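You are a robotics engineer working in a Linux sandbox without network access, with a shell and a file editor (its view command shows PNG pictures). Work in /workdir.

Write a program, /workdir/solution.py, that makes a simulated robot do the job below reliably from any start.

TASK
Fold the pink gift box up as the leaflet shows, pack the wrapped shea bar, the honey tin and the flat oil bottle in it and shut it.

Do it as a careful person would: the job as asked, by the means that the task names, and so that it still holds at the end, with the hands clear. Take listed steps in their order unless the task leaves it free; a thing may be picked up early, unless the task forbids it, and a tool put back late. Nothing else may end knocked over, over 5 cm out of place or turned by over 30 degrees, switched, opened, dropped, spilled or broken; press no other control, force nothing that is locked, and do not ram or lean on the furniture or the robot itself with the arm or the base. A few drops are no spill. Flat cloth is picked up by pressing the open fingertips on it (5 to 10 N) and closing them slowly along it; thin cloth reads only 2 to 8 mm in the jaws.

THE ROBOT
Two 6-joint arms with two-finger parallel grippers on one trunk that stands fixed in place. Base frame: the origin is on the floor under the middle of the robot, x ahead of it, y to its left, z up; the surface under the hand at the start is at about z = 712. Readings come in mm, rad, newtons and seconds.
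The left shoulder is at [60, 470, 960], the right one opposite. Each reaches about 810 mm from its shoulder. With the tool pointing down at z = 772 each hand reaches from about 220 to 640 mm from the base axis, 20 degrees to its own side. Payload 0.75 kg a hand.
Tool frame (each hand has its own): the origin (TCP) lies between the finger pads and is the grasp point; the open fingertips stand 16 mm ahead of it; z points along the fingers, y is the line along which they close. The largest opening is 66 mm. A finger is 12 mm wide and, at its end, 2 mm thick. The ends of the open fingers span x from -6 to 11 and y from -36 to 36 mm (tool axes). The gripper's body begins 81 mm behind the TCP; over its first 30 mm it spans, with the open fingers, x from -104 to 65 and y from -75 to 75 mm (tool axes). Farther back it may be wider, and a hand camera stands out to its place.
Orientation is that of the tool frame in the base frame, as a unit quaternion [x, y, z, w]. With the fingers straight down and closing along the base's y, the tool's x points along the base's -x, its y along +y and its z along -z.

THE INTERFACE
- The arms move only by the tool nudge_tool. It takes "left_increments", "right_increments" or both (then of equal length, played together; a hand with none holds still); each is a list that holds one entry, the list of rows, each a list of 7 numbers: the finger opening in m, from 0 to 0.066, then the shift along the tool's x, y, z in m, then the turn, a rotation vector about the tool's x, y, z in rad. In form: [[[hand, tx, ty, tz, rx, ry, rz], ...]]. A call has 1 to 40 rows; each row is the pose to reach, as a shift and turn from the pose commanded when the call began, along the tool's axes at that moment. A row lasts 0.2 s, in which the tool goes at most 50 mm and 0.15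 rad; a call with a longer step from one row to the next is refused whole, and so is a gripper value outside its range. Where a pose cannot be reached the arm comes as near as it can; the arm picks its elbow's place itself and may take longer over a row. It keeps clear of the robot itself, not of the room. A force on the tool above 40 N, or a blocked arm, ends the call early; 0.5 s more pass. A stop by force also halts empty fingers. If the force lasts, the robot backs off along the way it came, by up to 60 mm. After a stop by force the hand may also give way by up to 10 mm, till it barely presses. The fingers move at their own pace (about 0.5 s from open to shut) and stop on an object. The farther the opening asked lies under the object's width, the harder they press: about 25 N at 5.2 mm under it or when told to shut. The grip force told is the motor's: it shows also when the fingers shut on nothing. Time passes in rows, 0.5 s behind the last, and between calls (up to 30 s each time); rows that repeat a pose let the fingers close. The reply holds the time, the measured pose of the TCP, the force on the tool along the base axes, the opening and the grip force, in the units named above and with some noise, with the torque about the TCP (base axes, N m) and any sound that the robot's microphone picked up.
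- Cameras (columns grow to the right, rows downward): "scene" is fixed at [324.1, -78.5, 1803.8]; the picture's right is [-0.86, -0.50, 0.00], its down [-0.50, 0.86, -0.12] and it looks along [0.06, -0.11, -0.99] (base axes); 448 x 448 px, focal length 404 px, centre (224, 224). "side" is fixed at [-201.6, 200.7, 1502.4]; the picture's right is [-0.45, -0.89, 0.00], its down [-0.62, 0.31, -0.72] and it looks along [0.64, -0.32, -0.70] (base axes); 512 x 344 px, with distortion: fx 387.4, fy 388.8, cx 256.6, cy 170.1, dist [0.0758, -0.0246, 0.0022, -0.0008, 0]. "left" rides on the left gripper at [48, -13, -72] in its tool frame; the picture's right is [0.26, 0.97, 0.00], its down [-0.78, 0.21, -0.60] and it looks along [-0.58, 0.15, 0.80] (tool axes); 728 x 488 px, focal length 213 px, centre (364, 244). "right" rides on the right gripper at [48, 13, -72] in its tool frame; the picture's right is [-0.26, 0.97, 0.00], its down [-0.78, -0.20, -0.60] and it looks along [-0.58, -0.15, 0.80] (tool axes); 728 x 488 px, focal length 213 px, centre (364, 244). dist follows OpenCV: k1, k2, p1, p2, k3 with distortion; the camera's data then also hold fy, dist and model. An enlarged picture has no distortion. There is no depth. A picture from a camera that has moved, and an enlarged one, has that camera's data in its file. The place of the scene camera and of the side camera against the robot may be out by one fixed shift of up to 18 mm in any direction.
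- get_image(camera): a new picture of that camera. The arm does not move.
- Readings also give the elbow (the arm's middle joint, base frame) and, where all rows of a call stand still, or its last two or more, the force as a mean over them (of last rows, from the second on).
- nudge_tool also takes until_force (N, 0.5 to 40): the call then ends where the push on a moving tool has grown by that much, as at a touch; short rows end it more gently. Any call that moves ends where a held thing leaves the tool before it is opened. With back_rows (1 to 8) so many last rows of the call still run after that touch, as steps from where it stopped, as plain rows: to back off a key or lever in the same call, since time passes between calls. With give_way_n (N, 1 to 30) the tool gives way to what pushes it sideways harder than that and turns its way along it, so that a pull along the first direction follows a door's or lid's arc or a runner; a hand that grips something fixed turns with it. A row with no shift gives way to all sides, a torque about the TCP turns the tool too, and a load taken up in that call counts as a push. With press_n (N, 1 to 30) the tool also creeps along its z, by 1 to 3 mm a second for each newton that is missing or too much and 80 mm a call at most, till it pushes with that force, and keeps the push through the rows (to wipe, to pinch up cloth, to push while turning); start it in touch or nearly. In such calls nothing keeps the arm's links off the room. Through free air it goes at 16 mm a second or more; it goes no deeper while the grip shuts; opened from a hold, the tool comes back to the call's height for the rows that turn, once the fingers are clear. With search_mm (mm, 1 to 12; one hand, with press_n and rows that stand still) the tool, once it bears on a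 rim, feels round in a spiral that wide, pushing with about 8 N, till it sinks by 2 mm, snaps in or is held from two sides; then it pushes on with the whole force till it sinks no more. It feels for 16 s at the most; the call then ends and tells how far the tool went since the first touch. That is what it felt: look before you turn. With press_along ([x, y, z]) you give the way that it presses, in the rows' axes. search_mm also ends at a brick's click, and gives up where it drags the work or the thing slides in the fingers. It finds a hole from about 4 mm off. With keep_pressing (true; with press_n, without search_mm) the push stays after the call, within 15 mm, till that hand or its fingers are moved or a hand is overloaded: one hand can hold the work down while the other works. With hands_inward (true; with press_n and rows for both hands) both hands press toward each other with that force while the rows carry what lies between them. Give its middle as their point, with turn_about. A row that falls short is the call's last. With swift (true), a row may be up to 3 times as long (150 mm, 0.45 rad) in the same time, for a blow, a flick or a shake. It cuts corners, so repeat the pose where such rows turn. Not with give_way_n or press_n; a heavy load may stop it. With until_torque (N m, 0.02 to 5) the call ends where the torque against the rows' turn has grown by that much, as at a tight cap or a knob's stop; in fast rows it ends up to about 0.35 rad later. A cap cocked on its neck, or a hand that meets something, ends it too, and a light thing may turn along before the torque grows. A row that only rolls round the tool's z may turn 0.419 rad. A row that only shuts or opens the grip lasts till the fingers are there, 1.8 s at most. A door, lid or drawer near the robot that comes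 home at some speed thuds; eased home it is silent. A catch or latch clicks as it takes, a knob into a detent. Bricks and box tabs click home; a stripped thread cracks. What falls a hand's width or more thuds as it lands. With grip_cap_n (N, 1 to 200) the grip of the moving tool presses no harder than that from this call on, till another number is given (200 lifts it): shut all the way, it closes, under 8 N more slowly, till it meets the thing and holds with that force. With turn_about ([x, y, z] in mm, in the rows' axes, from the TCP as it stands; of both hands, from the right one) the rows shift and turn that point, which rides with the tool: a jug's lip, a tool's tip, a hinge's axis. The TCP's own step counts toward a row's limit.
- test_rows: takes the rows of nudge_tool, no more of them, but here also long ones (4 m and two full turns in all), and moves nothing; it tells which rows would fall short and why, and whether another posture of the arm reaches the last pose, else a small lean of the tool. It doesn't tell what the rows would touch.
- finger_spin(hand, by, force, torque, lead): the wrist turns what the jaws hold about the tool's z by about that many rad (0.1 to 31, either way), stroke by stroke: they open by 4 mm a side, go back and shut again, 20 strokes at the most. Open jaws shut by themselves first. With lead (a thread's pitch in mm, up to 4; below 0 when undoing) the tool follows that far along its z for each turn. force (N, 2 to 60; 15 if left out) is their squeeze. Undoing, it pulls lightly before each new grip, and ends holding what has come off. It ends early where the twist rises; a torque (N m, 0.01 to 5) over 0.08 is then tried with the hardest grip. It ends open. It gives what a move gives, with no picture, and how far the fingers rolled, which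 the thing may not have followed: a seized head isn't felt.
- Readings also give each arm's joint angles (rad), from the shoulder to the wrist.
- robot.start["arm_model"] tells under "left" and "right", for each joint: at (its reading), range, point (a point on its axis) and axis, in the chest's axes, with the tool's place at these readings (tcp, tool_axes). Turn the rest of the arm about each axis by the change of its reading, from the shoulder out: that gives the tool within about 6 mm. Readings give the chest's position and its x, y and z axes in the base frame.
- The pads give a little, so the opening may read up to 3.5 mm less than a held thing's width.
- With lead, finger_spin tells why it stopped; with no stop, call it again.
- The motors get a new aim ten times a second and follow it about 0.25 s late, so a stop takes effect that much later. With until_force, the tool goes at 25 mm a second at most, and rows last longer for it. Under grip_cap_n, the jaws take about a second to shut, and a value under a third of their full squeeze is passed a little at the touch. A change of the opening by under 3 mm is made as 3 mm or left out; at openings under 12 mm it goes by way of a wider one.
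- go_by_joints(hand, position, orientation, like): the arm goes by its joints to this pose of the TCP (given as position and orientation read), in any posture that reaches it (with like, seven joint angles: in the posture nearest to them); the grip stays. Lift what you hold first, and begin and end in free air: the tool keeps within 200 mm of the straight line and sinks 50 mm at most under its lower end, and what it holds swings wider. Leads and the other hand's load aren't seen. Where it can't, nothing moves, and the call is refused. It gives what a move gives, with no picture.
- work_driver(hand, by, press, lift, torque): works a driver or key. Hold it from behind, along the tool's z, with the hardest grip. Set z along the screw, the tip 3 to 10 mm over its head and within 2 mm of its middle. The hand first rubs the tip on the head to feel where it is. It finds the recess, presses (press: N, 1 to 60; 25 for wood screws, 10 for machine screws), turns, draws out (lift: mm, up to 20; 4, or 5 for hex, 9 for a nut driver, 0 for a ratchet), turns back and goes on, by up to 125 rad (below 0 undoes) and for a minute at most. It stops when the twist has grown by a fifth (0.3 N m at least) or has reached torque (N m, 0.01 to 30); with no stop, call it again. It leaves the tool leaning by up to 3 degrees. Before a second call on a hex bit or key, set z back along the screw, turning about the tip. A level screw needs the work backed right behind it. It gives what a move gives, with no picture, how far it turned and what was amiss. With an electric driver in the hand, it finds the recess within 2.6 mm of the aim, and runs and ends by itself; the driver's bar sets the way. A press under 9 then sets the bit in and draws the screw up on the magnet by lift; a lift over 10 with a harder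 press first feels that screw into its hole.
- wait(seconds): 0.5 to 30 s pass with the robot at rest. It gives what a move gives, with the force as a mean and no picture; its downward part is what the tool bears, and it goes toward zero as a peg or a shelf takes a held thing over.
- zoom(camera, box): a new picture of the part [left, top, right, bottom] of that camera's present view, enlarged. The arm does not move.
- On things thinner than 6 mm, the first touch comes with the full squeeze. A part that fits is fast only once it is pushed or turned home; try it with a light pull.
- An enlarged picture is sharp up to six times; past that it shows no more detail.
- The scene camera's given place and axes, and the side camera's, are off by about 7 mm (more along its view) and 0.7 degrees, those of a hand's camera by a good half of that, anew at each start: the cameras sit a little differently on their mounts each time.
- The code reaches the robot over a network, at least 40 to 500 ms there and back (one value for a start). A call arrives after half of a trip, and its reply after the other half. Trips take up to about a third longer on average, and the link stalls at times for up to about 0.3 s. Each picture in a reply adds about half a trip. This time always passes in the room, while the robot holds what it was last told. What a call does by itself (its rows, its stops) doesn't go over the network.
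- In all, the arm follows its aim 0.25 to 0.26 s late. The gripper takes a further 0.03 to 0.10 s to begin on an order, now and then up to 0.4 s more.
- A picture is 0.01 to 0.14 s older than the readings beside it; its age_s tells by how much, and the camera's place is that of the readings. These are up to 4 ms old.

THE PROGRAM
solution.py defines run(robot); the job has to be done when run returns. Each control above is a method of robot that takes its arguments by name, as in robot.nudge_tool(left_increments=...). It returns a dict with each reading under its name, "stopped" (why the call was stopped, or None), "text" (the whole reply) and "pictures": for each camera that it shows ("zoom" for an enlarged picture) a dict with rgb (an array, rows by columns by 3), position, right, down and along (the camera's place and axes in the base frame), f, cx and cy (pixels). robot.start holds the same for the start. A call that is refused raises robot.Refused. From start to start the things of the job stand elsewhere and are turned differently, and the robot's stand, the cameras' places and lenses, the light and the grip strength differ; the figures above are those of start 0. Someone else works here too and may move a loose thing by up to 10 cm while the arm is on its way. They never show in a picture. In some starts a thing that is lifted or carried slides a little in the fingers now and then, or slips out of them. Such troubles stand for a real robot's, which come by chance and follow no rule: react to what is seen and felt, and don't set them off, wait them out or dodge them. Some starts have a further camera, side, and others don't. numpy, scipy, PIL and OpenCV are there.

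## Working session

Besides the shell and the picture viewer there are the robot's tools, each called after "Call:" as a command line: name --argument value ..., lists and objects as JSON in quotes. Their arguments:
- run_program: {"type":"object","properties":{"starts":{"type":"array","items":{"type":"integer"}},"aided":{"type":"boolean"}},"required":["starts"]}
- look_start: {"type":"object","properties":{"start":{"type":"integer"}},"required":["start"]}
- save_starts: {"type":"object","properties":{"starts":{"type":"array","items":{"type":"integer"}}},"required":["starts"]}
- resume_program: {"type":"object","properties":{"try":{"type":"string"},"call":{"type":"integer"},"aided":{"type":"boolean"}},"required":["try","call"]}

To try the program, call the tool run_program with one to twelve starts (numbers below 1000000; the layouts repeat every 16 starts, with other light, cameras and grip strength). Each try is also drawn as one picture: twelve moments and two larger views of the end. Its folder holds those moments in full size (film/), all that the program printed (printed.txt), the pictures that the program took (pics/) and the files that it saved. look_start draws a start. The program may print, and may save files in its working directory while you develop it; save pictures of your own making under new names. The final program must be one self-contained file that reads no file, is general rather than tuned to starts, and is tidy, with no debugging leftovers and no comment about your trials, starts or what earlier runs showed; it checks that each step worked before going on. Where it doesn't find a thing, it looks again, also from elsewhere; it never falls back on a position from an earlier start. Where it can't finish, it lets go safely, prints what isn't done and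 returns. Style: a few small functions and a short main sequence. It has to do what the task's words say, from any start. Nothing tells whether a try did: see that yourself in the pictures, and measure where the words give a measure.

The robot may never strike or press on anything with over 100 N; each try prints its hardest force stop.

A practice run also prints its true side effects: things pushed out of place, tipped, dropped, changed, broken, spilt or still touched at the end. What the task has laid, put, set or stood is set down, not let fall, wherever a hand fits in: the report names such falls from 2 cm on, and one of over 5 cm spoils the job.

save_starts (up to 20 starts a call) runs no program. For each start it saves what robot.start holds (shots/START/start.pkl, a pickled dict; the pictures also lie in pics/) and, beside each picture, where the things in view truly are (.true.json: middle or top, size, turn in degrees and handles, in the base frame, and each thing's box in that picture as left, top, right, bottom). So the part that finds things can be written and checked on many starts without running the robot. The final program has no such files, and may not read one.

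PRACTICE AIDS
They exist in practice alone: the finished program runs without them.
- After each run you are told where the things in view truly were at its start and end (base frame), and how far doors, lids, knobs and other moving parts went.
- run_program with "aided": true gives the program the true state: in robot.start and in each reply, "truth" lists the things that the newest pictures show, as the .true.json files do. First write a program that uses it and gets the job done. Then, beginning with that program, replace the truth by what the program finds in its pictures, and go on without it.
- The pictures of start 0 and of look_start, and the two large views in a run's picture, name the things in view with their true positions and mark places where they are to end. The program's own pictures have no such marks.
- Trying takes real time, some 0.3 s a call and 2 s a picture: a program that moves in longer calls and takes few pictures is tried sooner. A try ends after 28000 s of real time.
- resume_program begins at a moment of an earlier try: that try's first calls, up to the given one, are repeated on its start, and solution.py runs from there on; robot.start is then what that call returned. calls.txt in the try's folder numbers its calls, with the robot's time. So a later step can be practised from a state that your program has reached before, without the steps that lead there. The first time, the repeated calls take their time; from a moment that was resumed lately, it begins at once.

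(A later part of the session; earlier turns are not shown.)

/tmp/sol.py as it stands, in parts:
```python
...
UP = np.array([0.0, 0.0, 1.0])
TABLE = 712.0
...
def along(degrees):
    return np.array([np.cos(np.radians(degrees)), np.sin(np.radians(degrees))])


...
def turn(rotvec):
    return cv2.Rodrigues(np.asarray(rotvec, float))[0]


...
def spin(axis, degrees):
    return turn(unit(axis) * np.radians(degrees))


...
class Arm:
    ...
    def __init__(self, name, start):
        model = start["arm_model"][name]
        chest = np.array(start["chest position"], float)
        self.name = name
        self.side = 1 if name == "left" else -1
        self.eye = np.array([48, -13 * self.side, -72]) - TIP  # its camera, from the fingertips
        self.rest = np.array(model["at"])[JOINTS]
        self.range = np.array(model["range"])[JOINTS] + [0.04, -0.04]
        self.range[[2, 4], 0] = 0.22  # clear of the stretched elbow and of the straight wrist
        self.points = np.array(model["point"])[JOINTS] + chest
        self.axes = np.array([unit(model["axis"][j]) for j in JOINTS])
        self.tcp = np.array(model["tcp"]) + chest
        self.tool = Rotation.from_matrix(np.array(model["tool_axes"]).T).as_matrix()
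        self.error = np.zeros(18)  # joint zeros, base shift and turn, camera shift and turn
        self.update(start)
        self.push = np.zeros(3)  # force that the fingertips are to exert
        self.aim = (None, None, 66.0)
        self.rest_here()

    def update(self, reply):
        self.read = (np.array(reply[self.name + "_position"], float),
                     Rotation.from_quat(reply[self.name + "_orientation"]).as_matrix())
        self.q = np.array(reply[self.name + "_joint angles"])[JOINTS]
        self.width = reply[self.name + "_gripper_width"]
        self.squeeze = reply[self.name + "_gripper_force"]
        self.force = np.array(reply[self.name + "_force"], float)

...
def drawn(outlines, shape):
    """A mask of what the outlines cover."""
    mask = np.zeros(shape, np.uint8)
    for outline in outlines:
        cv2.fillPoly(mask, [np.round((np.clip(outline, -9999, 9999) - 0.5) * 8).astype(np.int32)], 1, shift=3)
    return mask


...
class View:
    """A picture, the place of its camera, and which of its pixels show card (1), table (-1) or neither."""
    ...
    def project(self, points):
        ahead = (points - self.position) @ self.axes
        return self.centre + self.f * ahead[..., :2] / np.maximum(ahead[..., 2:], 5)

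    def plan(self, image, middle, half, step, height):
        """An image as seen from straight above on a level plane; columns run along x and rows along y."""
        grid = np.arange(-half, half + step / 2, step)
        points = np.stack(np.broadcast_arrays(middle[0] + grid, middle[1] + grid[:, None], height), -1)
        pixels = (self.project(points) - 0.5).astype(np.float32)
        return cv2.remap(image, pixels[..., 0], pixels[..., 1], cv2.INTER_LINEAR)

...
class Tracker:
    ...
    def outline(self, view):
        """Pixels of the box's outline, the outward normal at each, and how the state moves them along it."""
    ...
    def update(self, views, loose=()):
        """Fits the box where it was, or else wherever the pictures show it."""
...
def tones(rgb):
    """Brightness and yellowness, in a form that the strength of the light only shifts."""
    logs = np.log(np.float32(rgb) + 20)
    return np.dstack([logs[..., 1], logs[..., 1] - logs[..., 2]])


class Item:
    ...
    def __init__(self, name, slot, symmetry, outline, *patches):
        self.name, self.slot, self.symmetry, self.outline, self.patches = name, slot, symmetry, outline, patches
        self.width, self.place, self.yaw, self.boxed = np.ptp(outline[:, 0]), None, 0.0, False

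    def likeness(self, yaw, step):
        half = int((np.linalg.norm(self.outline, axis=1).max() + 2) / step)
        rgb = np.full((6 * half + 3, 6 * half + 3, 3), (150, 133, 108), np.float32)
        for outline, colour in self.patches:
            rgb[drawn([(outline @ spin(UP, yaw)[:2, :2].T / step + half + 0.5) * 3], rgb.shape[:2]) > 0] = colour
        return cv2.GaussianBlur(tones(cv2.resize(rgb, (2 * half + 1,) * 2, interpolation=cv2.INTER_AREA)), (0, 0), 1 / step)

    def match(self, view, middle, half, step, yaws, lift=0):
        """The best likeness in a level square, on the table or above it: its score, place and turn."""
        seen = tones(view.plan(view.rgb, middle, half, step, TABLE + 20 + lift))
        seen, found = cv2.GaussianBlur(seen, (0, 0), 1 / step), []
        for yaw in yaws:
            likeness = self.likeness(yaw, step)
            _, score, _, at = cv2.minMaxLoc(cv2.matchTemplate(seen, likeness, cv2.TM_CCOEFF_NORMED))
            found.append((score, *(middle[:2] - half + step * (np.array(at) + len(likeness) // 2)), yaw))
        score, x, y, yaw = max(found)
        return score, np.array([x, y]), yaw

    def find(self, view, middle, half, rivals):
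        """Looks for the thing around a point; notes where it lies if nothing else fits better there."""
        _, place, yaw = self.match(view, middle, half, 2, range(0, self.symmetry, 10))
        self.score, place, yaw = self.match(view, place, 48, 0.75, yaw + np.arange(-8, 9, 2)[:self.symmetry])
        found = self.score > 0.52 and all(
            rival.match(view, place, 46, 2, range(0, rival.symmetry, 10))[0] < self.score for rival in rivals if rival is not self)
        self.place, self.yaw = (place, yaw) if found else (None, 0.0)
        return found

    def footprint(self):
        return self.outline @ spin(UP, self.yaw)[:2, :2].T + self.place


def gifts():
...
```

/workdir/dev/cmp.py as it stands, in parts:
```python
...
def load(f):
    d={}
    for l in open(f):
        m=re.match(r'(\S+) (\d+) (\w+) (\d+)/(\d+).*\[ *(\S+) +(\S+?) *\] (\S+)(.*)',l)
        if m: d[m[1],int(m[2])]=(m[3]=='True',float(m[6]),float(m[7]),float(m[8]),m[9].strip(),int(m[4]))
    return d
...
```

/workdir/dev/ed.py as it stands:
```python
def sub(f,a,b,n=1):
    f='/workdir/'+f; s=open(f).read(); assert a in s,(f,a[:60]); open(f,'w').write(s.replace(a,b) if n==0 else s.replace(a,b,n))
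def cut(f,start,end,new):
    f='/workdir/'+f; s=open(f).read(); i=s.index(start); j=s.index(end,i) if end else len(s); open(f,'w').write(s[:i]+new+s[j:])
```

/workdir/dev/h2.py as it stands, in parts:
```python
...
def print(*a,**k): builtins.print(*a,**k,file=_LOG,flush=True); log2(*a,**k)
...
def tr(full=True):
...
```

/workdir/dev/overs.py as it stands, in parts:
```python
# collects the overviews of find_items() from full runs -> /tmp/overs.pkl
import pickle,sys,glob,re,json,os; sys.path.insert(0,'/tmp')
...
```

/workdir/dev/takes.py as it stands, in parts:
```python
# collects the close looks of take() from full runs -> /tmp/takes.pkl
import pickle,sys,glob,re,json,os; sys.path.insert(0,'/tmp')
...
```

```bash
cd /workdir && grep -nE "slipped" -B4 -A8 runs/082_start29/log.txt | cut -c1-220 | head -40; echo; grep -nE "slipped" -B4 -A8 runs/082_start34/log.txt | cut -c1-220 | head -40; echo; grep -n "flap does not stay" -B24 -A10 runs/082_start25/log.txt | cut -c1-200
```

```text
2-===== 1 clear_the_way call 39 104s real 45s (337 -132 713 y-147 t0)
3-39 104s find_items   tin s0.78 [468  29 722][-5 -2] t0 bottle s0.83 [499 124 721][-6 -1] t0 bar s0.70 [593  91 722][-4 -2] t0
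4-40 122s take left tin  tin s0.73 [467  28 722][-4  0] t0 w49.4
5-46 set_down left tin  RAISED Stopped('stopped in row 10 (left hand): the held thing left the tool; the commanded pose is now the measured one') (337 -132 713 y-147 t0)
6:47 set_down left tin  RAISED Failed('the honey tin has slipped from the fingers') (337 -132 713 y-147 t0)
7:Trouble making room for the blank the honey tin has slipped from the fingers
8-59 151s find_items   tin s0.75 [493  63 722][-5 -3] t0 bottle s0.79 [499 124 721][-6 -1] t0 bar s0.71 [593  91 722][-4 -2] t0
9-60 170s take left tin  tin s0.72 [493  62 722][-5 -1] t0 w49.4
10-66 181s set_down left tin  tin s0.72 [564 165 722] t0 w58.6
11-73 192s find_items   tin s0.79 [564 165 722][-5 -1] t0 bottle s0.80 [499 124 721][-6 -1] t0 bar s0.71 [593  91 722][-4 -2] t0
12-76 206s take left bottle  bottle s0.63 [497 124 721][-6  0] t0 w35.4
13-81 220s set_down left bottle  bottle s0.63 [564 243 721] t0 w43.2
14-88 224s find_items   tin s0.80 [564 165 722][-5 -1] t0 bottle s0.81 [564 243 721][-5 -2] t0 bar s0.71 [593  91 722][-4 -2] t0
15-===== 2 fetch_blank call 90 224s real 102s (337 -132 713 y-147 t0)

138-825 2205s find_items   tin s0.86 [276 241 722][-1  2] t0 bottle s0.58 [422 -35 724][-2  2] t0 bar s0.83 [338 -36 725][-2  2] t0
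139-828 2213s look left (380 -8 y179) err [-1.8  2.3] -0.0
140-830 2225s take left tin  tin s0.75 [279 241 722][-2  2] t0 w49.2
141-835 set_down left tin  RAISED Stopped('stopped in row 15 (left hand): the held thing left the tool; the commanded pose is now the measured one') (382 -11 713 y179 t0) LS=89 RS=89 LFE=90 RFE=90 LBE=85 RBE=85 FW=89 WT=
142:836 set_down left tin  RAISED Failed('the honey tin has slipped from the fingers') (382 -11 713 y179 t0) LS=89 RS=89 LFE=90 RFE=90 LBE=85 RBE=85 FW=89 WT=85 IW=94 BW=42 FLAP=74 LW=90 RW=90
143:Trouble packing the gifts the honey tin has slipped from the fingers
144-844 2249s find_items   tin s0.86 [325 163 722][-2  2] t0 bottle s0.58 [422 -35 724][-2  2] t0 bar s0.83 [338 -36 725][-2  2] t0
145-845 2258s look left (380 -8 y179) err [-1.8  2.5] -0.0
146-847 2271s take left tin  tin s0.82 [325 164 722][-1  2] t0 w49.6
147-852 2285s set_down left tin  tin s0.82 [378  18 725] t0 w58.4
148-860 2297s find_items   tin s0.81 [378  18 725][-2  1] t0 bottle s0.56 [422 -35 724][-2  1] t0 bar s0.82 [338 -36 725][-2  1] t0
149-===== 9 shut_lid call 863 2297s real 1254s (382 -11 713 y179 t0) LS=89 RS=89 LFE=90 RFE=90 LBE=85 RBE=85 FW=89 WT=85 IW=94 BW=42 FLAP=74 LW=90 RW=90
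150-863 2309s look right BW LID (380 -9 y179) err [-1.4  1.4] 0.0 BW=41/42 LID=1/0
151-870 2321s look left (380 -8 y179) err [-1.7  2.5] -0.0

92-547 1264s stroke right RW 11 
93-556 1272s look right RW (383 -12 y180) err [ 3.7 -2. ] -0.8 RW=28/26
94-560 1291s stroke right RW 28 
95-571 1298s look right RW (383 -10 y180) err [ 3.5 -1. ] -0.7 RW=55/58
96-575 1319s crease right RW 55 
97-588 1327s look right RW (382 -12 y180) err [ 2.8 -3.2] -0.6 RW=88/89
98-592 1345s look right LW (383 -12 y181) err [ 3.3 -3.4] -0.4 LW=1/0
99-597 1364s stroke right LW 1 
100-606 1375s look right LW (382 -12 y180) err [ 3.  -3.8] 0.3 LW=6/6
101-610 1395s stroke right LW 6 
102-619 1407s look right LW (379 -13 y179) err [ 2.9 -3.2] -0.3 LW=25/24
103-623 1429s stroke right LW 25 
104-634 1441s look right LW (379 -12 y179) err [ 2.8 -2.7] -0.4 LW=54/55
105-638 1459s crease right LW 54 
106-647 1471s look right LW (380 -13 y178) err [ 4.1 -3.2] -0.6 LW=54/55
107-651 1489s crease right LW 54 
108-660 1501s look right LW (380 -12 y178) err [ 4.  -2.6] -0.6 LW=54/55
109-664 1519s crease right LW 54 
110-673 1530s look right LW (379 -12 y178) err [ 3.9 -2.2] -0.6 LW=54/55
111-677 1548s crease right LW 54 
112-686 1559s look right LW (379 -12 y178) err [ 3.9 -2.4] -0.6 LW=54/55
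113-690 1578s crease right LW 54 
114-699 1589s look right LW (380 -12 y178) err [ 4.  -2.5] -0.7 LW=54/55
115-703 1607s crease right LW 54 
116:Trouble creasing the lid's wings and flap a flap does not stay up
117-723 1640s look left (371 1 y179) err [ 3.1 -3. ] 0.3
118-725 1647s hold left 0 
119-729 1654s look right RW (370 2 y179) err [ 2.9 -2.6] 0.2 RW=88/88
120-733 1672s look right LW (371 2 y179) err [ 3.8 -2.5] 0.1 LW=53/55
121-738 1690s crease right LW 53 
122-747 1701s look right LW (371 2 y179) err [ 3.6 -2.6] 0.2 LW=54/55
123-751 1720s crease right LW 54 
124-760 1731s look right LW (371 2 y179) err [ 4.5 -2.3] 0.1 LW=55/55
125-764 1749s crease right LW 55 
126-773 1761s look right LW (371 2 y179) err [ 4.2 -2.4] 0.1 LW=55/55
```

```bash
cd /workdir && grep -n "held thing left" -B12 -A10 runs/082_start32/log.txt | cut -c1-220 | head -60; sed -n '/===== 5/,/===== 6/p' runs/082_start32/log.txt | cut -c1-220; ls runs/082_start32
```

```text
41-   TEXT 184 ["right hand out of reach, approached as far as the arm can: row 1 (row 1: the arm would meet the robot's body; short by 6.0 mm and 0.0 rad)"]
42-   TEXT 185 ["right hand out of reach, approached as far as the arm can: row 1 (row 1: the arm would meet the robot's body; short by 6.0 mm and 0.0 rad)"]
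43-   TEXT 186 ["right hand out of reach, approached as far as the arm can: row 1 (row 1: the arm would meet the robot's body; short by 3.0 mm and 0.0 rad)"]
44-176 442s crease right LS 51 
45-190 452s look right LS (201 -168 y183) err [2.1 1.3] -0.4 LS=52/50
46-   TEXT 200 ["right hand out of reach, approached as far as the arm can: row 7 (row 7: the arm would meet the robot's body; short by 4.0 mm and 0.087 rad)"]
47-   TEXT 201 ["right hand out of reach, approached as far as the arm can: row 1 (row 1: the arm would meet the robot's body; short by 3.0 mm and 0.0 rad)"]
48-   TEXT 202 ["right hand out of reach, approached as far as the arm can: row 1 (row 1: the arm would meet the robot's body; short by 5.0 mm and 0.0 rad)"]
49-   TEXT 203 ["right hand out of reach, approached as far as the arm can: row 1 (row 1: the arm would meet the robot's body; short by 5.0 mm and 0.0 rad)"]
50-196 475s crease right LS 52 
51-207 486s look right LS (200 -169 y183) err [2.8 1.6] -0.4 LS=52/50
52-213 490s look right (200 -169 y183) err [2.7 1.5] -0.5
53:215 pinch_and_lead right  66 56 RAISED Stopped('stopped in row 3 (right hand): the held thing left the tool; the commanded pose is now the measured one') (188 -180 714 y178 t0) LS=46 RFE=1
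54:Trouble bringing the blank within reach stopped in row 3 (right hand): the held thing left the tool; the commanded pose is now the measured 
55-225 516s look right (201 -175 y176) err [2.7 2.3] 0.3
56-227 527s look right LS (200 -176 y176) err [1.7 1.7] 0.4 LS=45/43
57-   TEXT 237 ["right hand out of reach, approached as far as the arm can: row 11 (row 11: the arm would meet the robot's body; short by 5.0 mm and 0.087 rad)"]
58-   TEXT 238 ["right hand out of reach, approached as far as the arm can: row 1 (row 1: the arm would meet the robot's body; short by 10.0 mm and 0.017 rad)"]
59-   TEXT 239 ["right hand out of reach, approached as far as the arm can: row 1 (row 1: the arm would meet the robot's body; short by 7.0 mm and 0.0 rad)"]
60-231 552s stroke right LS 45 
61-243 563s look right LS (191 -177 y177) err [3.2 1.9] 0.2 LS=52/50
62-   TEXT 253 ["right hand out of reach, approached as far as the arm can: row 6 (row 6: the arm would meet the robot's body; short by 4.0 mm and 0.087 rad)"]
63-   TEXT 254 ["right hand out of reach, approached as far as the arm can: row 1 (row 1: the arm would meet the robot's body; short by 3.0 mm and 0.0 rad)"]
64-   TEXT 255 ["right hand out of reach, approached as far as the arm can: row 1 (row 1: the arm would meet the robot's body; short by 7.0 mm and 0.0 rad)"]
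===== 5 lock_front call 540 1363s real 726s (361 -24 714 y-180 t0) LS=86 RS=85 LFE=86 RFE=86 LBE=84 RBE=83 FW=1
540 1371s look left IW (362 -23 y180) err [1.4 1. ] 0.3 IW=-2/0
544 1388s stroke left IW 0 
553 1395s look left IW (363 -23 y180) err [2.8 1.5] 0.4 IW=3/5
557 1411s stroke left IW 2 
566 1418s look left IW (363 -23 y180) err [1.8 1.8] 0.2 IW=7/10
570 1435s stroke left IW 6 
579 1441s look left IW (363 -23 y180) err [1.9 1.7] 0.2 IW=13/14
583 1458s stroke left IW 12 
592 1469s look left IW (364 -23 y180) err [2.  1.4] 0.1 IW=17/16
598 1486s stroke left IW 15 
607 1492s look left IW (364 -23 y180) err [2.3 1.8] 0.2 IW=24/21
612 1506s look right (363 -23 y180) err [1.7 1.6] 0.3
616 1516s hold right 35 
620 1550s roll_front_in  (380 -13 714 y180 t0) LS=88 RS=88 LFE=90 RFE=90 LBE=84 RBE=82 FW=90 WT=60 IW=120
639 1560s look right (382 -11 y180) err [0.4 1.8] 0.1
   TEXT 683 ['heard: click, click']
639 1658s press_tabs_home  (384 -15 713 y-179 t0) LS=89 RS=89 LFE=90 RFE=90 LBE=84 RBE=82 FW=90 WT=80 IW=100
690 1676s look left FW (385 -13 y181) err [1. 1.] 0.2 FW=89/90 WT=89/79 IW=89/100
===== 6 crease_lid call 694 1676s real 919s (384 -15 714 y-179 t0) LS=89 RS=89 LFE=90 RFE=90 LBE=84 RBE=82 FW=90 WT=79 IW=100
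calls.txt
film
film.png
log.txt
log2.txt
looks.pkl
pics
printed.txt
solution.py
start.pkl
states.pkl
```

```bash
cd /workdir && sed -n '/===== 2/,/===== 3/p' runs/082_start32/log.txt | cut -c1-170 | grep -v "out of reach" ; echo;  awk '$1>=636 && $1<=662' runs/082_start25/log2.txt | cut -c1-200; sed -n '126,142p' runs/082_start25/log.txt | cut -c1-150
```

```text
===== 2 fetch_blank call 77 216s real 101s (268 -178 713 y-177 t0)
77 221s look right (267 -175 y183) err [-0.5  2.2] -0.4
79 228s look right LS (267 -175 y183) err [-0.3  2.3] -0.3 LS=-2/0
83 245s stroke right LS 0 
92 253s look right LS (263 -176 y181) err [-0.6  1. ] -0.2 LS=4/6
96 272s stroke right LS 4 
105 280s look right LS (252 -178 y179) err [-0.2  0.9] 0.4 LS=17/17
109 298s stroke right LS 17 
118 306s look right LS (235 -173 y180) err [0.6 1.5] 0.2 LS=26/25
122 328s stroke right LS 26 
132 335s look right LS (215 -173 y181) err [2.1 1.2] 0.2 LS=45/42
136 360s stroke right LS 45 
148 373s look right LS (201 -169 y182) err [2.3 1.6] 0.2 LS=46/44
156 402s crease right LS 46 
170 413s look right LS (201 -167 y183) err [2.8 1.4] -0.3 LS=51/49
176 442s crease right LS 51 
190 452s look right LS (201 -168 y183) err [2.1 1.3] -0.4 LS=52/50
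196 475s crease right LS 52 
207 486s look right LS (200 -169 y183) err [2.8 1.6] -0.4 LS=52/50
213 490s look right (200 -169 y183) err [2.7 1.5] -0.5
215 pinch_and_lead right  66 56 RAISED Stopped('stopped in row 3 (right hand): the held thing left the tool; the commanded pose is now the measured one') (188 -180 714 y1
Trouble bringing the blank within reach stopped in row 3 (right hand): the held thing left the tool; the commanded pose is now the measured 
225 516s look right (201 -175 y176) err [2.7 2.3] 0.3
227 527s look right LS (200 -176 y176) err [1.7 1.7] 0.4 LS=45/43
231 552s stroke right LS 45 
243 563s look right LS (191 -177 y177) err [3.2 1.9] 0.2 LS=52/50
249 593s crease right LS 52 
263 604s look right LS (193 -175 y179) err [2.9 1.6] -0.1 LS=53/51
269 631s crease right LS 53 
281 642s look right LS (195 -175 y181) err [2.1 1.5] -0.4 LS=54/53
287 645s look right (194 -176 y181) err [1.7 0.9] -0.4
289 663s pinch_and_lead right  66 56 
295 667s look right (378 -107 y181) err [2.6 2. ] -0.1
===== 3 fold_sides call 297 667s real 322s (376 -110 714 y-179 t0) LS=53 RFE=1

637 R 1441s travel/view_of [-134.8  228.3  194.7] e [-1.4  0.9 -0.3] F [-7 -2  0] w 0.4 0N 
639 R 1449s travel/crease [-79.6 198.9  64. ] e [-1.5 -1.1  1. ] F [1 1 1] w 65.9 0N 
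640 R 1450s touch/crease [-76.5 200.1   9.1] e [ 1.5  0.1 -0.9] F [-2 -1  1] w 65.9 0N 
641 R 1452s touch/crease [-77.1 199.7   3.5] e [ 0.9 -0.3  0.5] F [-2 -2  6] w 65.9 0N 
642 R 1454s crease/fold_flap [-71.4 199.5  20.3] e [ 2.2 -0.5 -0.7] F [ 1  0 13] w 65.2 0N LW=64
643 R 1455s close_over/crease [-73.1 199.5  21. ] e [-2.4 -0.5  1.7] F [ 7  2 11] w 59.0 6N LW=65
645 R 1457s release/crease [-72.8 199.8  23.3] e [-2.2 -0.2  2.1] F [-1  0 -3] w 57.2 1N (376 -10 713 y179 t0) LW=67
646 R 1458s release/crease [-74.  199.   26.9] e [-0.4 -1.   1. ] F [-1 -1 -2] w 65.9 0N LW=55
647 R 1459s release/crease [-62.7 198.3  67.4] e [-1.1 -1.7  0.7] F [ 2  2 -2] w 65.9 0N 
638 1459s crease right LW 54 
648 R 1463s travel/view_of [ 62.3 152.4 277.4] e [ 0.1 -1.6  0.2] F [ 0  0 -2] w 18.0 0N 
650 R 1471s travel/view_of [-170.8  261.   237.2] e [-1.4  1.   0.6] F [-7 -2 -2] w 0.0 0N 
647 1471s look right LW (380 -13 y178) err [ 4.1 -3.2] -0.6 LW=54/55
652 R 1479s travel/crease [-79.2 198.7  64. ] e [-0.8 -1.3  1. ] F [1 0 2] w 65.9 0N 
653 R 1480s touch/crease [-78.6 198.3  10.7] e [-0.1 -1.7  0.7] F [0 0 1] w 65.9 0N 
654 R 1482s touch/crease [-77.5 199.1   3.4] e [ 0.9 -0.9  0.4] F [-1 -1  7] w 65.9 0N 
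655 R 1484s crease/fold_flap [-71.5 199.3  20.2] e [ 2.5 -0.7 -0.7] F [ 2  1 13] w 65.2 0N LW=64
656 R 1484s close_over/crease [-72.8 198.9  21. ] e [-1.8 -1.1  1.8] F [ 6  3 12] w 60.5 6N 
658 R 1487s release/crease [-73.1 200.3  23.7] e [-1.5  0.3  2.2] F [ 1  0 -1] w 61.6 0N LW=55
659 R 1488s release/crease [-74.8 199.9  26.5] e [-0.8 -0.1  1.2] F [-1 -1 -1] w 65.9 0N 
660 R 1489s release/crease [-63.5 198.5  67.1] e [-1.5 -1.5  1. ] F [ 2  2 -3] w 65.9 0N 
651 1489s crease right LW 54 
661 R 1493s travel/view_of [ 61.3 150.5 279. ] e [-0.9 -3.3  2.1] F [ 0  2 -1] w 14.8 0N 
660 1501s look right LW (380 -12 y178) err [ 4.  -2.6] -0.6 LW=54/55
773 1761s look right LW (371 2 y179) err [ 4.2 -2.4] 0.1 LW=55/55
777 1779s crease right LW 55 
786 1791s look right LW (370 2 y179) err [ 3.9 -3.4] 0.1 LW=55/55
790 1809s crease right LW 55 
799 1821s look right LW (370 2 y179) err [ 3.7 -3.3] 0.0 LW=54/55
803 1844s crease right LW 54 
816 1855s look right LW (370 2 y179) err [ 3.7 -3.9] 0.0 LW=85/86
820 1879s look right FLAP (370 4 y179) err [ 3.2 -1.8] -0.0 FLAP=-2/0
826 1901s stroke right FLAP 0 
836 1915s look right FLAP (370 4 y179) err [ 4.4 -1.4] -0.1 FLAP=19/20
841 1940s stroke right FLAP 19 
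852 1954s look right FLAP (370 3 y179) err [ 4.6 -2.4] -0.0 FLAP=42/38
857 1981s stroke right FLAP 42 
869 1995s look right FLAP (370 4 y179) err [ 4.4 -1.9] -0.1 FLAP=62/60
874 2019s crease right FLAP 62 
886 2038s look right FLAP (371 2 y179) err [ 5.1 -3.1] -0.2 FLAP=76/72
===== 7 raise_back call 891 2038s real 1209s (366 6 713 y179 t0) LS=89 RS=89 LFE=90 RFE=90 LBE=83 RBE=84 FW=89 WT=85 IW=94 FLAP=72 LW=86 RW=88
```

```bash
cd /workdir && awk '$1>=92 && $1<=150' runs/082_start32/log2.txt | grep -v view_of | cut -c1-200; python3 - <<'E'
import re,glob
for f in sorted(glob.glob('runs/08[0-2]*/log.txt')+glob.glob('runs/078*/log.txt')):
    L=open(f).read().split('\n'); s=''; last=None
    for l in L:
        m=re.match(r'\d+ \d+s look \w+ (\w+) \(.* \1=(-?\d+)/(-?\d+)',l)
        if m and m[1] in('LS','RS','LW','RW','FLAP'):
            if m[1]!=last: s+=' | '+m[1]; last=m[1]
            s+=' '+m[3]
        m=re.match(r'\d+ \d+s (stroke|crease)',l)
        if m and last and 'IW' not in l: s+=m[1][0]
    print(f.split('/')[1][-7:],s)
E
```

```text
92 R 246s release/stroke [-87.4   1.2  69.4] e [-0.6  1.2  0.9] F [ 2  2 -2] w 65.9 0N 
92 253s look right LS (263 -176 y181) err [-0.6  1. ] -0.2 LS=4/6
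97 R 260s travel/pin [-106.7    1.2   21. ] e [ 2.8  1.2 -0.8] F [-2 -1  1] w 65.9 0N 
98 R 261s touch/pin [-105.4    2.4    9.2] e [ 4.2  2.4 -0.7] F [-2 -2  2] w 65.9 0N 
99 R 263s touch/pin [-106.     2.3    4.9] e [3.6 2.3 2. ] F [-5 -6 17] w 65.0 0N 
100 R 264s pin/stroke [-101.4    1.9    4.6] e [ 0.1  1.9 -0. ] F [ 3  3 -3] w 65.9 0N 
101 R 266s pin/stroke [-101.6    1.8    3.6] e [-1.1  1.8  0.3] F [ 0 -1 25] w 65.0 0N 
102 R 269s stroke/fold_flap [-92.4   5.   17.6] e [ 0.5  5.  -3.1] F [ 2  1 10] w 51.2 3N (255 -179 713 y179 t0) LS=40
103 R 270s release/stroke [-90.3   0.3  22.5] e [-0.6  0.3  1.8] F [ 0  0 -3] w 50.6 0N (253 -179 713 y179 t0) LS=17
104 R 271s release/stroke [-96.8   1.   29.5] e [-0.7  1.   1.5] F [ 0  0 -2] w 65.9 0N 
105 R 272s release/stroke [-83.5   0.4  69.3] e [0.6 0.4 0.5] F [ 1  3 -3] w 65.9 0N 
96 272s stroke right LS 4 
105 280s look right LS (252 -178 y179) err [-0.2  0.9] 0.4 LS=17/17
110 R 286s travel/pin [-106.4    1.4   31.7] e [ 1.3  1.4 -0.2] F [0 0 1] w 65.9 0N 
111 R 288s touch/pin [-104.2    3.6    8.8] e [ 3.5  3.6 -1.1] F [-2 -2  1] w 65.9 0N 
112 R 289s touch/pin [-104.4    3.1    5.1] e [3.3 3.1 2.1] F [-3 -6 14] w 65.6 0N 
113 R 290s pin/stroke [-99.9   0.6   5.1] e [-0.2  0.6  0.4] F [ 3  2 -2] w 65.9 0N 
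114 R 292s pin/stroke [-99.9   1.    3.2] e [-1.   1.  -0.2] F [ 0  1 23] w 65.6 0N 
115 R 295s stroke/fold_flap [-91.8   4.2  16.2] e [-1.6  4.2 -3.9] F [ 3 -1 16] w 47.0 4N (246 -180 713 y178 t0) LS=55
116 R 296s release/stroke [-86.4  -5.   22.4] e [-0.1 -5.   2.5] F [ 0  2 -1] w 45.8 0N (236 -175 716 y-180 t2) LS=46
117 R 297s release/stroke [-94.2  -0.9  27.7] e [ 0.4 -0.9 -1. ] F [ 0 -1 -3] w 65.9 0N (235 -175 714 y-180 t0) LS=25
118 R 299s release/stroke [-82.7  -0.1  69.1] e [-0.1 -0.1 -0.4] F [ 1  3 -4] w 65.9 0N 
109 298s stroke right LS 17 
118 306s look right LS (235 -173 y180) err [0.6 1.5] 0.2 LS=26/25
123 R 313s travel/pin [-103.9   -1.8   39.8] e [ 1.  -1.8  0.7] F [0 0 0] w 65.6 0N 
124 R 314s touch/pin [-103.1   -0.3   10.7] e [ 1.8 -0.3  0.8] F [0 0 2] w 65.6 0N 
125 R 316s touch/pin [-102.5    0.7    4.6] e [2.4 0.7 1.7] F [-3 -4 13] w 65.3 0N 
126 R 317s pin/stroke [-99.4   0.7   4.4] e [-2.5  0.7  0.1] F [ 3  2 -1] w 65.6 0N 
127 R 318s pin/stroke [-99.4   0.6   3. ] e [-1.   0.6 -0. ] F [ 0 -1 29] w 65.3 0N 
128 R 322s stroke/fold_flap [-87.7   1.3  16.1] e [ 0.6  1.3 -2.7] F [ 3  1 19] w 45.8 4N (234 -174 713 y179 t0) LS=76
130 R 326s release/stroke [-83.5  -2.9  21. ] e [ 0.5 -2.9  2.6] F [ 1  0 -1] w 42.9 0N (213 -175 714 y-179 t0) LS=42
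131 R 327s release/stroke [-92.7   0.5  28.7] e [1.3 0.5 0.2] F [ 0  0 -2] w 65.9 0N 
132 R 329s release/stroke [-82.4  -0.9  69. ] e [-0.3 -0.9 -0.3] F [ 1  3 -2] w 65.9 0N 
122 328s stroke right LS 26 
132 335s look right LS (215 -173 y181) err [2.1 1.2] 0.2 LS=45/42
137 R 342s travel/pin [-96.    1.   51.7] e [-0.1  1.  -0.3] F [1 0 1] w 65.9 0N 
138 R 344s touch/pin [-95.3   0.5  11.9] e [0.5 0.5 2. ] F [-1  0  2] w 65.9 0N 
139 R 345s touch/pin [-94.5   1.9   4.7] e [1.3 1.9 1.8] F [-2 -4 16] w 65.3 0N 
140 R 347s pin/stroke [-89.1   1.1   4.2] e [-1.3  1.1 -0.2] F [ 2  3 -1] w 65.9 0N 
141 R 348s pin/stroke [-89.1   0.7   3.1] e [-0.9  0.7  0.1] F [ 0  0 29] w 65.6 0N 
142 R 351s stroke/fold_flap [-82.5   1.7  12.1] e [-0.1  1.7 -5.6] F [ 4  2 10] w 49.3 0N (213 -175 713 y-179 t0) LS=74
143 R 352s close_over/stroke [-80.    2.5  10.9] e [-5.   2.5 -3.5] F [2 2 5] w 40.3 2N (211 -176 713 y-179 t0) LS=81
144 R 353s close_over/stroke [-78.1   4.4   9.4] e [-7.1  4.4 -3.3] F [1 1 5] w 30.4 2N (201 -178 713 y-179 t0) LS=77
146 R 357s release/stroke [-88.   -5.2  20.6] e [-19.   -5.2   6.9] F [-1  0 -2] w 30.1 2N (202 -170 718 y-178 t4) LS=62
147 R 359s release/stroke [-103.3   -4.1   32.6] e [-17.9  -4.1   5.9] F [ 0  0 -1] w 65.9 0N (199 -171 714 y-178 t0) LS=44
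148 R 361s release/stroke [-98.5  -5.   77. ] e [-22.1  -5.    7.7] F [ 1  3 -1] w 65.9 0N 
136 360s stroke right LS 45 
148 373s look right LS (201 -169 y182) err [2.3 1.6] 0.2 LS=46/44
start16 
start17 
start18  | RS 0s 13s 19s 22s 23s 23s 26s 26s 26s
start19  | LS 0s 14s 25s 41s 59 | RS 0s 17s 28s 63c 81c 84c 85 | LS 59c 80c 83 | RW 0s 7s 26s 56c 89 | LW 0s 6s 24s 58c 91 | FLAP 0s 19s 61c 73
start20 
start21  | RS 0s 1s 1s 1s 1s 1s 1s 1s 1s 15s 24s 29s 35s 52c 81 81c 84c 87 | LS 1s 15s 26s 59c 82c 87 | RW 0s 20s 35s 57c 87 | LW 0s 5s 25s 26s 26s 26s 26s 26s 26s | RW 87c 92 | LW 26s 57c 91 | FLAP 0s 18s 28s 57c 72
start23  | RS 0s 16s 27s 62 62c 82c 84 | LS 0s 11s 23s 34s 61c 79c 82 | RW 0s 21s 42s 60c 90 | LW 0s 7s 26s 57c 88 | FLAP 0s 22s 42s 62c 76
start24  | RS 0s 16s 26s 60 61c 81c 83c 84 | LS 0s 15s 25s 58c 81c 83 | RW 0s 21s 62c 91 | LW 0s 5s 23s 58c 90 | FLAP 0s 21s 62c 74
start21  | RS 0 0 0 0
start23 
start25  | LS 0s 17s 30s 60 | RS 0s 16s 26s 58c 81c 84 | LS 60c 81c 82c 82 | RW 0s 11s 26s 58c 89 | LW 0s 6s 24s 55c 55c 55c 55c 55c 55c | RW 88 | LW 55c 55c 55c 55c 55c 55c 86 | FLAP 0s 20s 38s 60c 72
start26  | RS 0s 12s 19s 25s 32s 61 61c 81c 86 | LS 0s 13s 25s 42s 61c 81c 83 | RW 0s 22s 60c 92 | LW 0s 6s 24s 57c 57c 87 | FLAP 0s 19s 43c 43c 43c 43c 43s 62c 71
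start28  | LS -0s 16s 27s 42s 64 | RS 0s 14s 22s 31s 59c 81c 86 | LS 63c 82c 82c 84 | RW 0s 18s 40s 62c 88 | LW 0s 6s 24s 60c 60c 91 | FLAP 0s 18s 31s 64c 79
start29  | RS 0s 11s 17s 22s 26s 32s 60 61c 81c 86 | LS 0s 9s 22s 38s 63c 80c 83 | RW 0s 18s 39s 58c 92 | LW 0s 4s 25s 58c 89 | FLAP 0s 19s 38s 58c 75
start30  | LS 0s 15s 25s 43c 43s 59 | RS 0s 14s 23s 31s 63c 82c 86 | LS 58c 81c 84 | RW 0s 18s 32s 60c 86 | LW 0s 9s 26s 57c 90 | FLAP 0s 22s 42s 58c 74
start31 
start32  | LS 0s 6s 17s 25s 42s 44c 49c 50c 50 43s 50c 51c 53 | RS 0s 16s 29s 61c 82c 86 | LS 52c 80c 82c 87 | RW 0s 20s 34s 61c 89 | LW 0s 5s 23s 58c 89 | FLAP 0s 21s 34s 60c 72
start34  | RS 0s 16s 26s 37s 59 60c 81c 84 | LS 1s 17s 28s 61c 79c 82 | RW 0s 22s 43s 61c 92 | LW 0s 12s 32s 60c 60c 91 | FLAP 0s 20s 34s 61c 75
```

```bash
cd /workdir && cp -r src /tmp/src_082 && python3 - <<'E'
import sys; sys.path.insert(0,'dev')
from ed import *
f='src/e_items.py'
sub(f,'''    """Brightness and yellowness, in a form that the strength of the light only shifts."""
    logs = np.log(np.float32(rgb) + 20)
    return np.dstack([logs[..., 1], logs[..., 1] - logs[..., 2]])''','''    """Brightness, yellowness and redness, in a form that the strength of the light only shifts."""
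    red, green, blue = np.log(np.float32(rgb) + 20).transpose(2, 0, 1)
    return np.dstack([green, 1.2 * (green - blue), 2 * (red - green)])''')
sub(f,'''    def match(self, view, middle, half, step, yaws, lift=0):
        """The best likeness in a level square, on the table or above it: its score, place and turn."""
        seen = tones(view.plan(view.rgb, middle, half, step, TABLE + 20 + lift))
        seen, found = cv2.GaussianBlur(seen, (0, 0), 1 / step), []
        for yaw in yaws:
            likeness = self.likeness(yaw, step)
            _, score, _, at = cv2.minMaxLoc(cv2.matchTemplate(seen, likeness, cv2.TM_CCOEFF_NORMED))
            found.append((score, *(middle[:2] - half + step * (np.array(at) + len(likeness) // 2)), yaw))
''','''    def match(self, view, middle, reach, step, yaws, alone=False):
        """The best likeness near a point, with the table around it or alone: its score, place and turn."""
        seen, found = view.plan(view.rgb, middle, reach + step * int(self.radius / step), step, TABLE + 20), []
        seen = cv2.GaussianBlur(tones(seen), (0, 0), 1 / step)
        for yaw in yaws:
            likeness = self.likeness(yaw, step)
            mask = drawn([1.08 * self.outline @ spin(UP, yaw)[:2, :2].T / step + len(likeness) / 2], likeness.shape[:2])
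            scores = cv2.matchTemplate(seen, likeness, cv2.TM_CCOEFF_NORMED, mask=mask if alone else None)
            _, score, _, at = cv2.minMaxLoc(np.nan_to_num(scores, posinf=0))
            found.append((score, *(middle[:2] - reach + step * np.array(at)), yaw))
''')
sub(f,'''        half = int((np.linalg.norm(self.outline, axis=1).max() + 2) / step)
''','''        half = int(self.radius / step)
''')
sub(f,'''        self.width, self.place, self.yaw, self.boxed = np.ptp(outline[:, 0]), None, 0.0, False
''','''        self.width, self.radius = np.ptp(outline[:, 0]), np.linalg.norm(outline, axis=1).max() + 2
        self.place, self.yaw, self.boxed = None, 0.0, False
''')
cut(f,'    def find(self','    def footprint','''    def find(self, view, middle, reach, rivals):
        """Looks for the thing around a point; notes where it lies if nothing else fits better there."""
        _, place, yaw = self.match(view, middle, reach, 2, range(0, self.symmetry, 10))
        self.score, place, yaw = self.match(view, place, 6, 0.75, yaw + np.arange(-8, 9, 2)[:self.symmetry])
        found = self.score > 0.5 and all(
            rival.match(view, place, 8, 2, range(0, rival.symmetry, 10))[0] < self.score for rival in rivals if rival is not self)
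        self.place, self.yaw = (place, yaw) if found else (None, 0.0)
        return found

    def in_place(self, view):
        self.score = self.match(view, self.place, 7, 1, self.yaw + np.array([-4, 0, 4]), alone=True)[0]
        return self.score > 0.45

''')
E
cat src/*.py > /tmp/sol.py; cat > /tmp/t8.py <<'E'
import pickle,sys,time; sys.path.insert(0,'/tmp')
from sol import *
np.set_printoptions(precision=2,suppress=True,linewidth=200)
T=pickle.load(open('/tmp/takes.pkl','rb')); seen=set(); rng=np.random.default_rng(0); S=[]
for t in T:
    key=(t['run'],t['item'],tuple(np.round(t['place']/8)))
    if key in seen or not t['run'].startswith('082'): continue
    seen.add(key); v=View.__new__(View); v.__dict__.update(t)
    if (t['run'][-2:],t['n']) in(('32',34),('28',787)): continue
    S.append((t,v,[along(rng.uniform(0,360))*rng.uniform(22,80) for _ in range(10)]))
def sc(it,v,p,y): it.place,it.yaw=p,y; it.in_place(v); return it.score
for k in range(3):
    it=gifts()[k]
    pos=np.array([sc(it,v,t['place'],t['yaw']) for t,v,o in S if t['item']==k])
    neg=np.array([sc(it,v,t['place']+x,t['yaw']) for t,v,o in S if t['item']==k for x in o])
    print(it.name,'pos',np.sort(pos),'neg',np.percentile(neg,[50,90,97,100]))
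T=pickle.load(open('/tmp/overs.pkl','rb')); seen=set(); res={}; t0=time.time()
for t in T:
    key=(t['run'],tuple(np.round(np.array([x['centre'] for x in t['true']])/15).ravel()))
    if key in seen or (t['run'][-2:]=='31' and t['n']>60) or (t['run'][-2:]=='19' and t['n']>915): continue
    seen.add(key); v=View(dict(rgb=t['rgb'],f=t['f'],cx=t['centre'][0],cy=t['centre'][1],position=t['position'],right=t['axes'][:,0],down=t['axes'][:,1],along=t['axes'][:,2]))
    G=gifts()
    for k,it in enumerate(G):
        ok=it.find(v,np.array([450,10]),300,G); tr=t['true'][k]
        res.setdefault(k,[]).append((it.score,ok,np.linalg.norm(it.place-tr['centre'][:2]) if ok else -1,(it.yaw-tr.get('yaw',0)+45)%90-45 if k else 0,t['run'][-2:],t['n']))
for k,r in res.items():
    print(k,len(r),'low',['%.2f %d %.0f %s@%d'%(x[0],x[1],x[2],x[4],x[5]) for x in sorted(r)[:6]],'worst',['%.0f %s@%d'%(x[2],x[4],x[5]) for x in sorted(r,key=lambda x:-x[2])[:4]],'yaw',np.percentile([abs(x[3]) for x in r],[50,90,100]))
print(time.time()-t0)
E
python3 /tmp/t8.py
```

```text
honey tin pos [0.53 0.7  0.72 0.73 0.75 0.75 0.77 0.78 0.78 0.79 0.81 0.84 0.85 0.86] neg [0.09 0.19 0.22 0.27]
flat oil bottle pos [0.57 0.61 0.66 0.7  0.75 0.78 0.8  0.82 0.82 0.84] neg [0.12 0.25 0.29 0.37]
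wrapped shea bar pos [0.53 0.65 0.66 0.66 0.74 0.76 0.8  0.82 0.87] neg [0.17 0.27 0.28 0.3 ]
0 76 low ['0.68 1 24 19@33', '0.71 1 4 30@794', '0.71 1 4 30@776', '0.71 1 7 31@39', '0.71 1 7 25@998', '0.72 1 3 30@48'] worst ['30 23@47', '30 23@63', '30 23@771', '29 23@808'] yaw [0. 0. 0.]
1 76 low ['0.53 1 26 19@870', '0.53 1 26 19@894', '0.54 1 26 19@855', '0.54 1 26 19@833', '0.60 1 3 28@783', '0.63 1 29 23@771'] worst ['29 23@808', '29 23@771', '29 23@789', '29 17@34'] yaw [ 1.  2. 11.]
2 76 low ['0.66 1 8 28@38', '0.66 1 7 28@765', '0.67 1 8 28@783', '0.69 1 4 29@39', '0.70 1 5 29@73', '0.70 1 27 20@33'] worst ['29 23@789', '29 23@33', '29 23@47', '29 17@34'] yaw [1. 1. 2.]
110.67282676696777
```

```bash
cd /workdir && cat > /tmp/t9.py <<'E'
import pickle,sys,time; sys.path.insert(0,'/tmp')
from sol import *
np.set_printoptions(precision=2,suppress=True,linewidth=200)
T=pickle.load(open('/tmp/overs.pkl','rb')); seen=set(); res={}; t0=time.time()
for t in T[::2]:
    key=(t['run'],tuple(np.round(np.array([x['centre'] for x in t['true']])/15).ravel()))
    if key in seen or (t['run'][-2:]=='31' and t['n']>60) or (t['run'][-2:]=='19' and t['n']>915): continue
    seen.add(key); mk=lambda rgb:View(dict(rgb=rgb,f=t['f'],cx=t['centre'][0],cy=t['centre'][1],position=t['position'],right=t['axes'][:,0],down=t['axes'][:,1],along=t['axes'][:,2]))
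    v=mk(t['rgb']); G=gifts()
    def both(it,v):
        _,p,y=it.match(v,np.array([450,10]),300,2,range(0,it.symmetry,10))
        a,p,y=it.match(v,p,6,.75,y+np.arange(-8,9,2)[:it.symmetry]); b=it.match(v,p,3,1,[y],alone=True)[0]
        riv=max(r.match(v,p,8,2,range(0,r.symmetry,10))[0] for r in G if r is not it)
        return a,b,p,y,riv
    for k,it in enumerate(G):
        a,b,p,y,riv=both(it,v); it.place,it.yaw=p,y
        m=cv2.dilate(drawn([v.project(np.c_[it.footprint(),np.full(len(it.outline),732)])],t['rgb'].shape[:2]),np.ones((13,13)))
        c,d,q,_,riv2=both(it,mk(cv2.inpaint(t['rgb'],m,3,cv2.INPAINT_TELEA)))
        res.setdefault(k,[]).append((a,b,c,d,a-riv,c-riv2))
for k,r in res.items():
    r=np.array(r); print(k,len(r),'pos',np.sort(r[:,0])[:4],'masked',np.sort(r[:,1])[:4],'rival margin',np.sort(r[:,4])[:3]); n=r[r[:,5]>0]; print('   neg',np.sort(n[:,2])[-4:],'masked',np.sort(n[:,3])[-4:],len(n))
print(time.time()-t0)
E
python3 /tmp/t9.py
```

```text
0 45 pos [0.68 0.71 0.71 0.74] masked [0.64 0.69 0.69 0.71] rival margin [0.16 0.16 0.19]
   neg [0.4  0.41 0.41 0.41] masked [0.38 0.39 0.42 0.42] 25
1 45 pos [0.53 0.54 0.6  0.63] masked [0.6  0.66 0.66 0.68] rival margin [0.14 0.17 0.17]
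   neg [0.38 0.39 0.39 0.39] masked [0.41 0.41 0.42 0.44] 28
2 45 pos [0.67 0.67 0.7  0.7 ] masked [0.64 0.64 0.69 0.69] rival margin [0.34 0.34 0.44]
   neg [0.6  0.6  0.6  0.61] masked [0.32 0.32 0.37 0.43] 31
133.42163395881653
```

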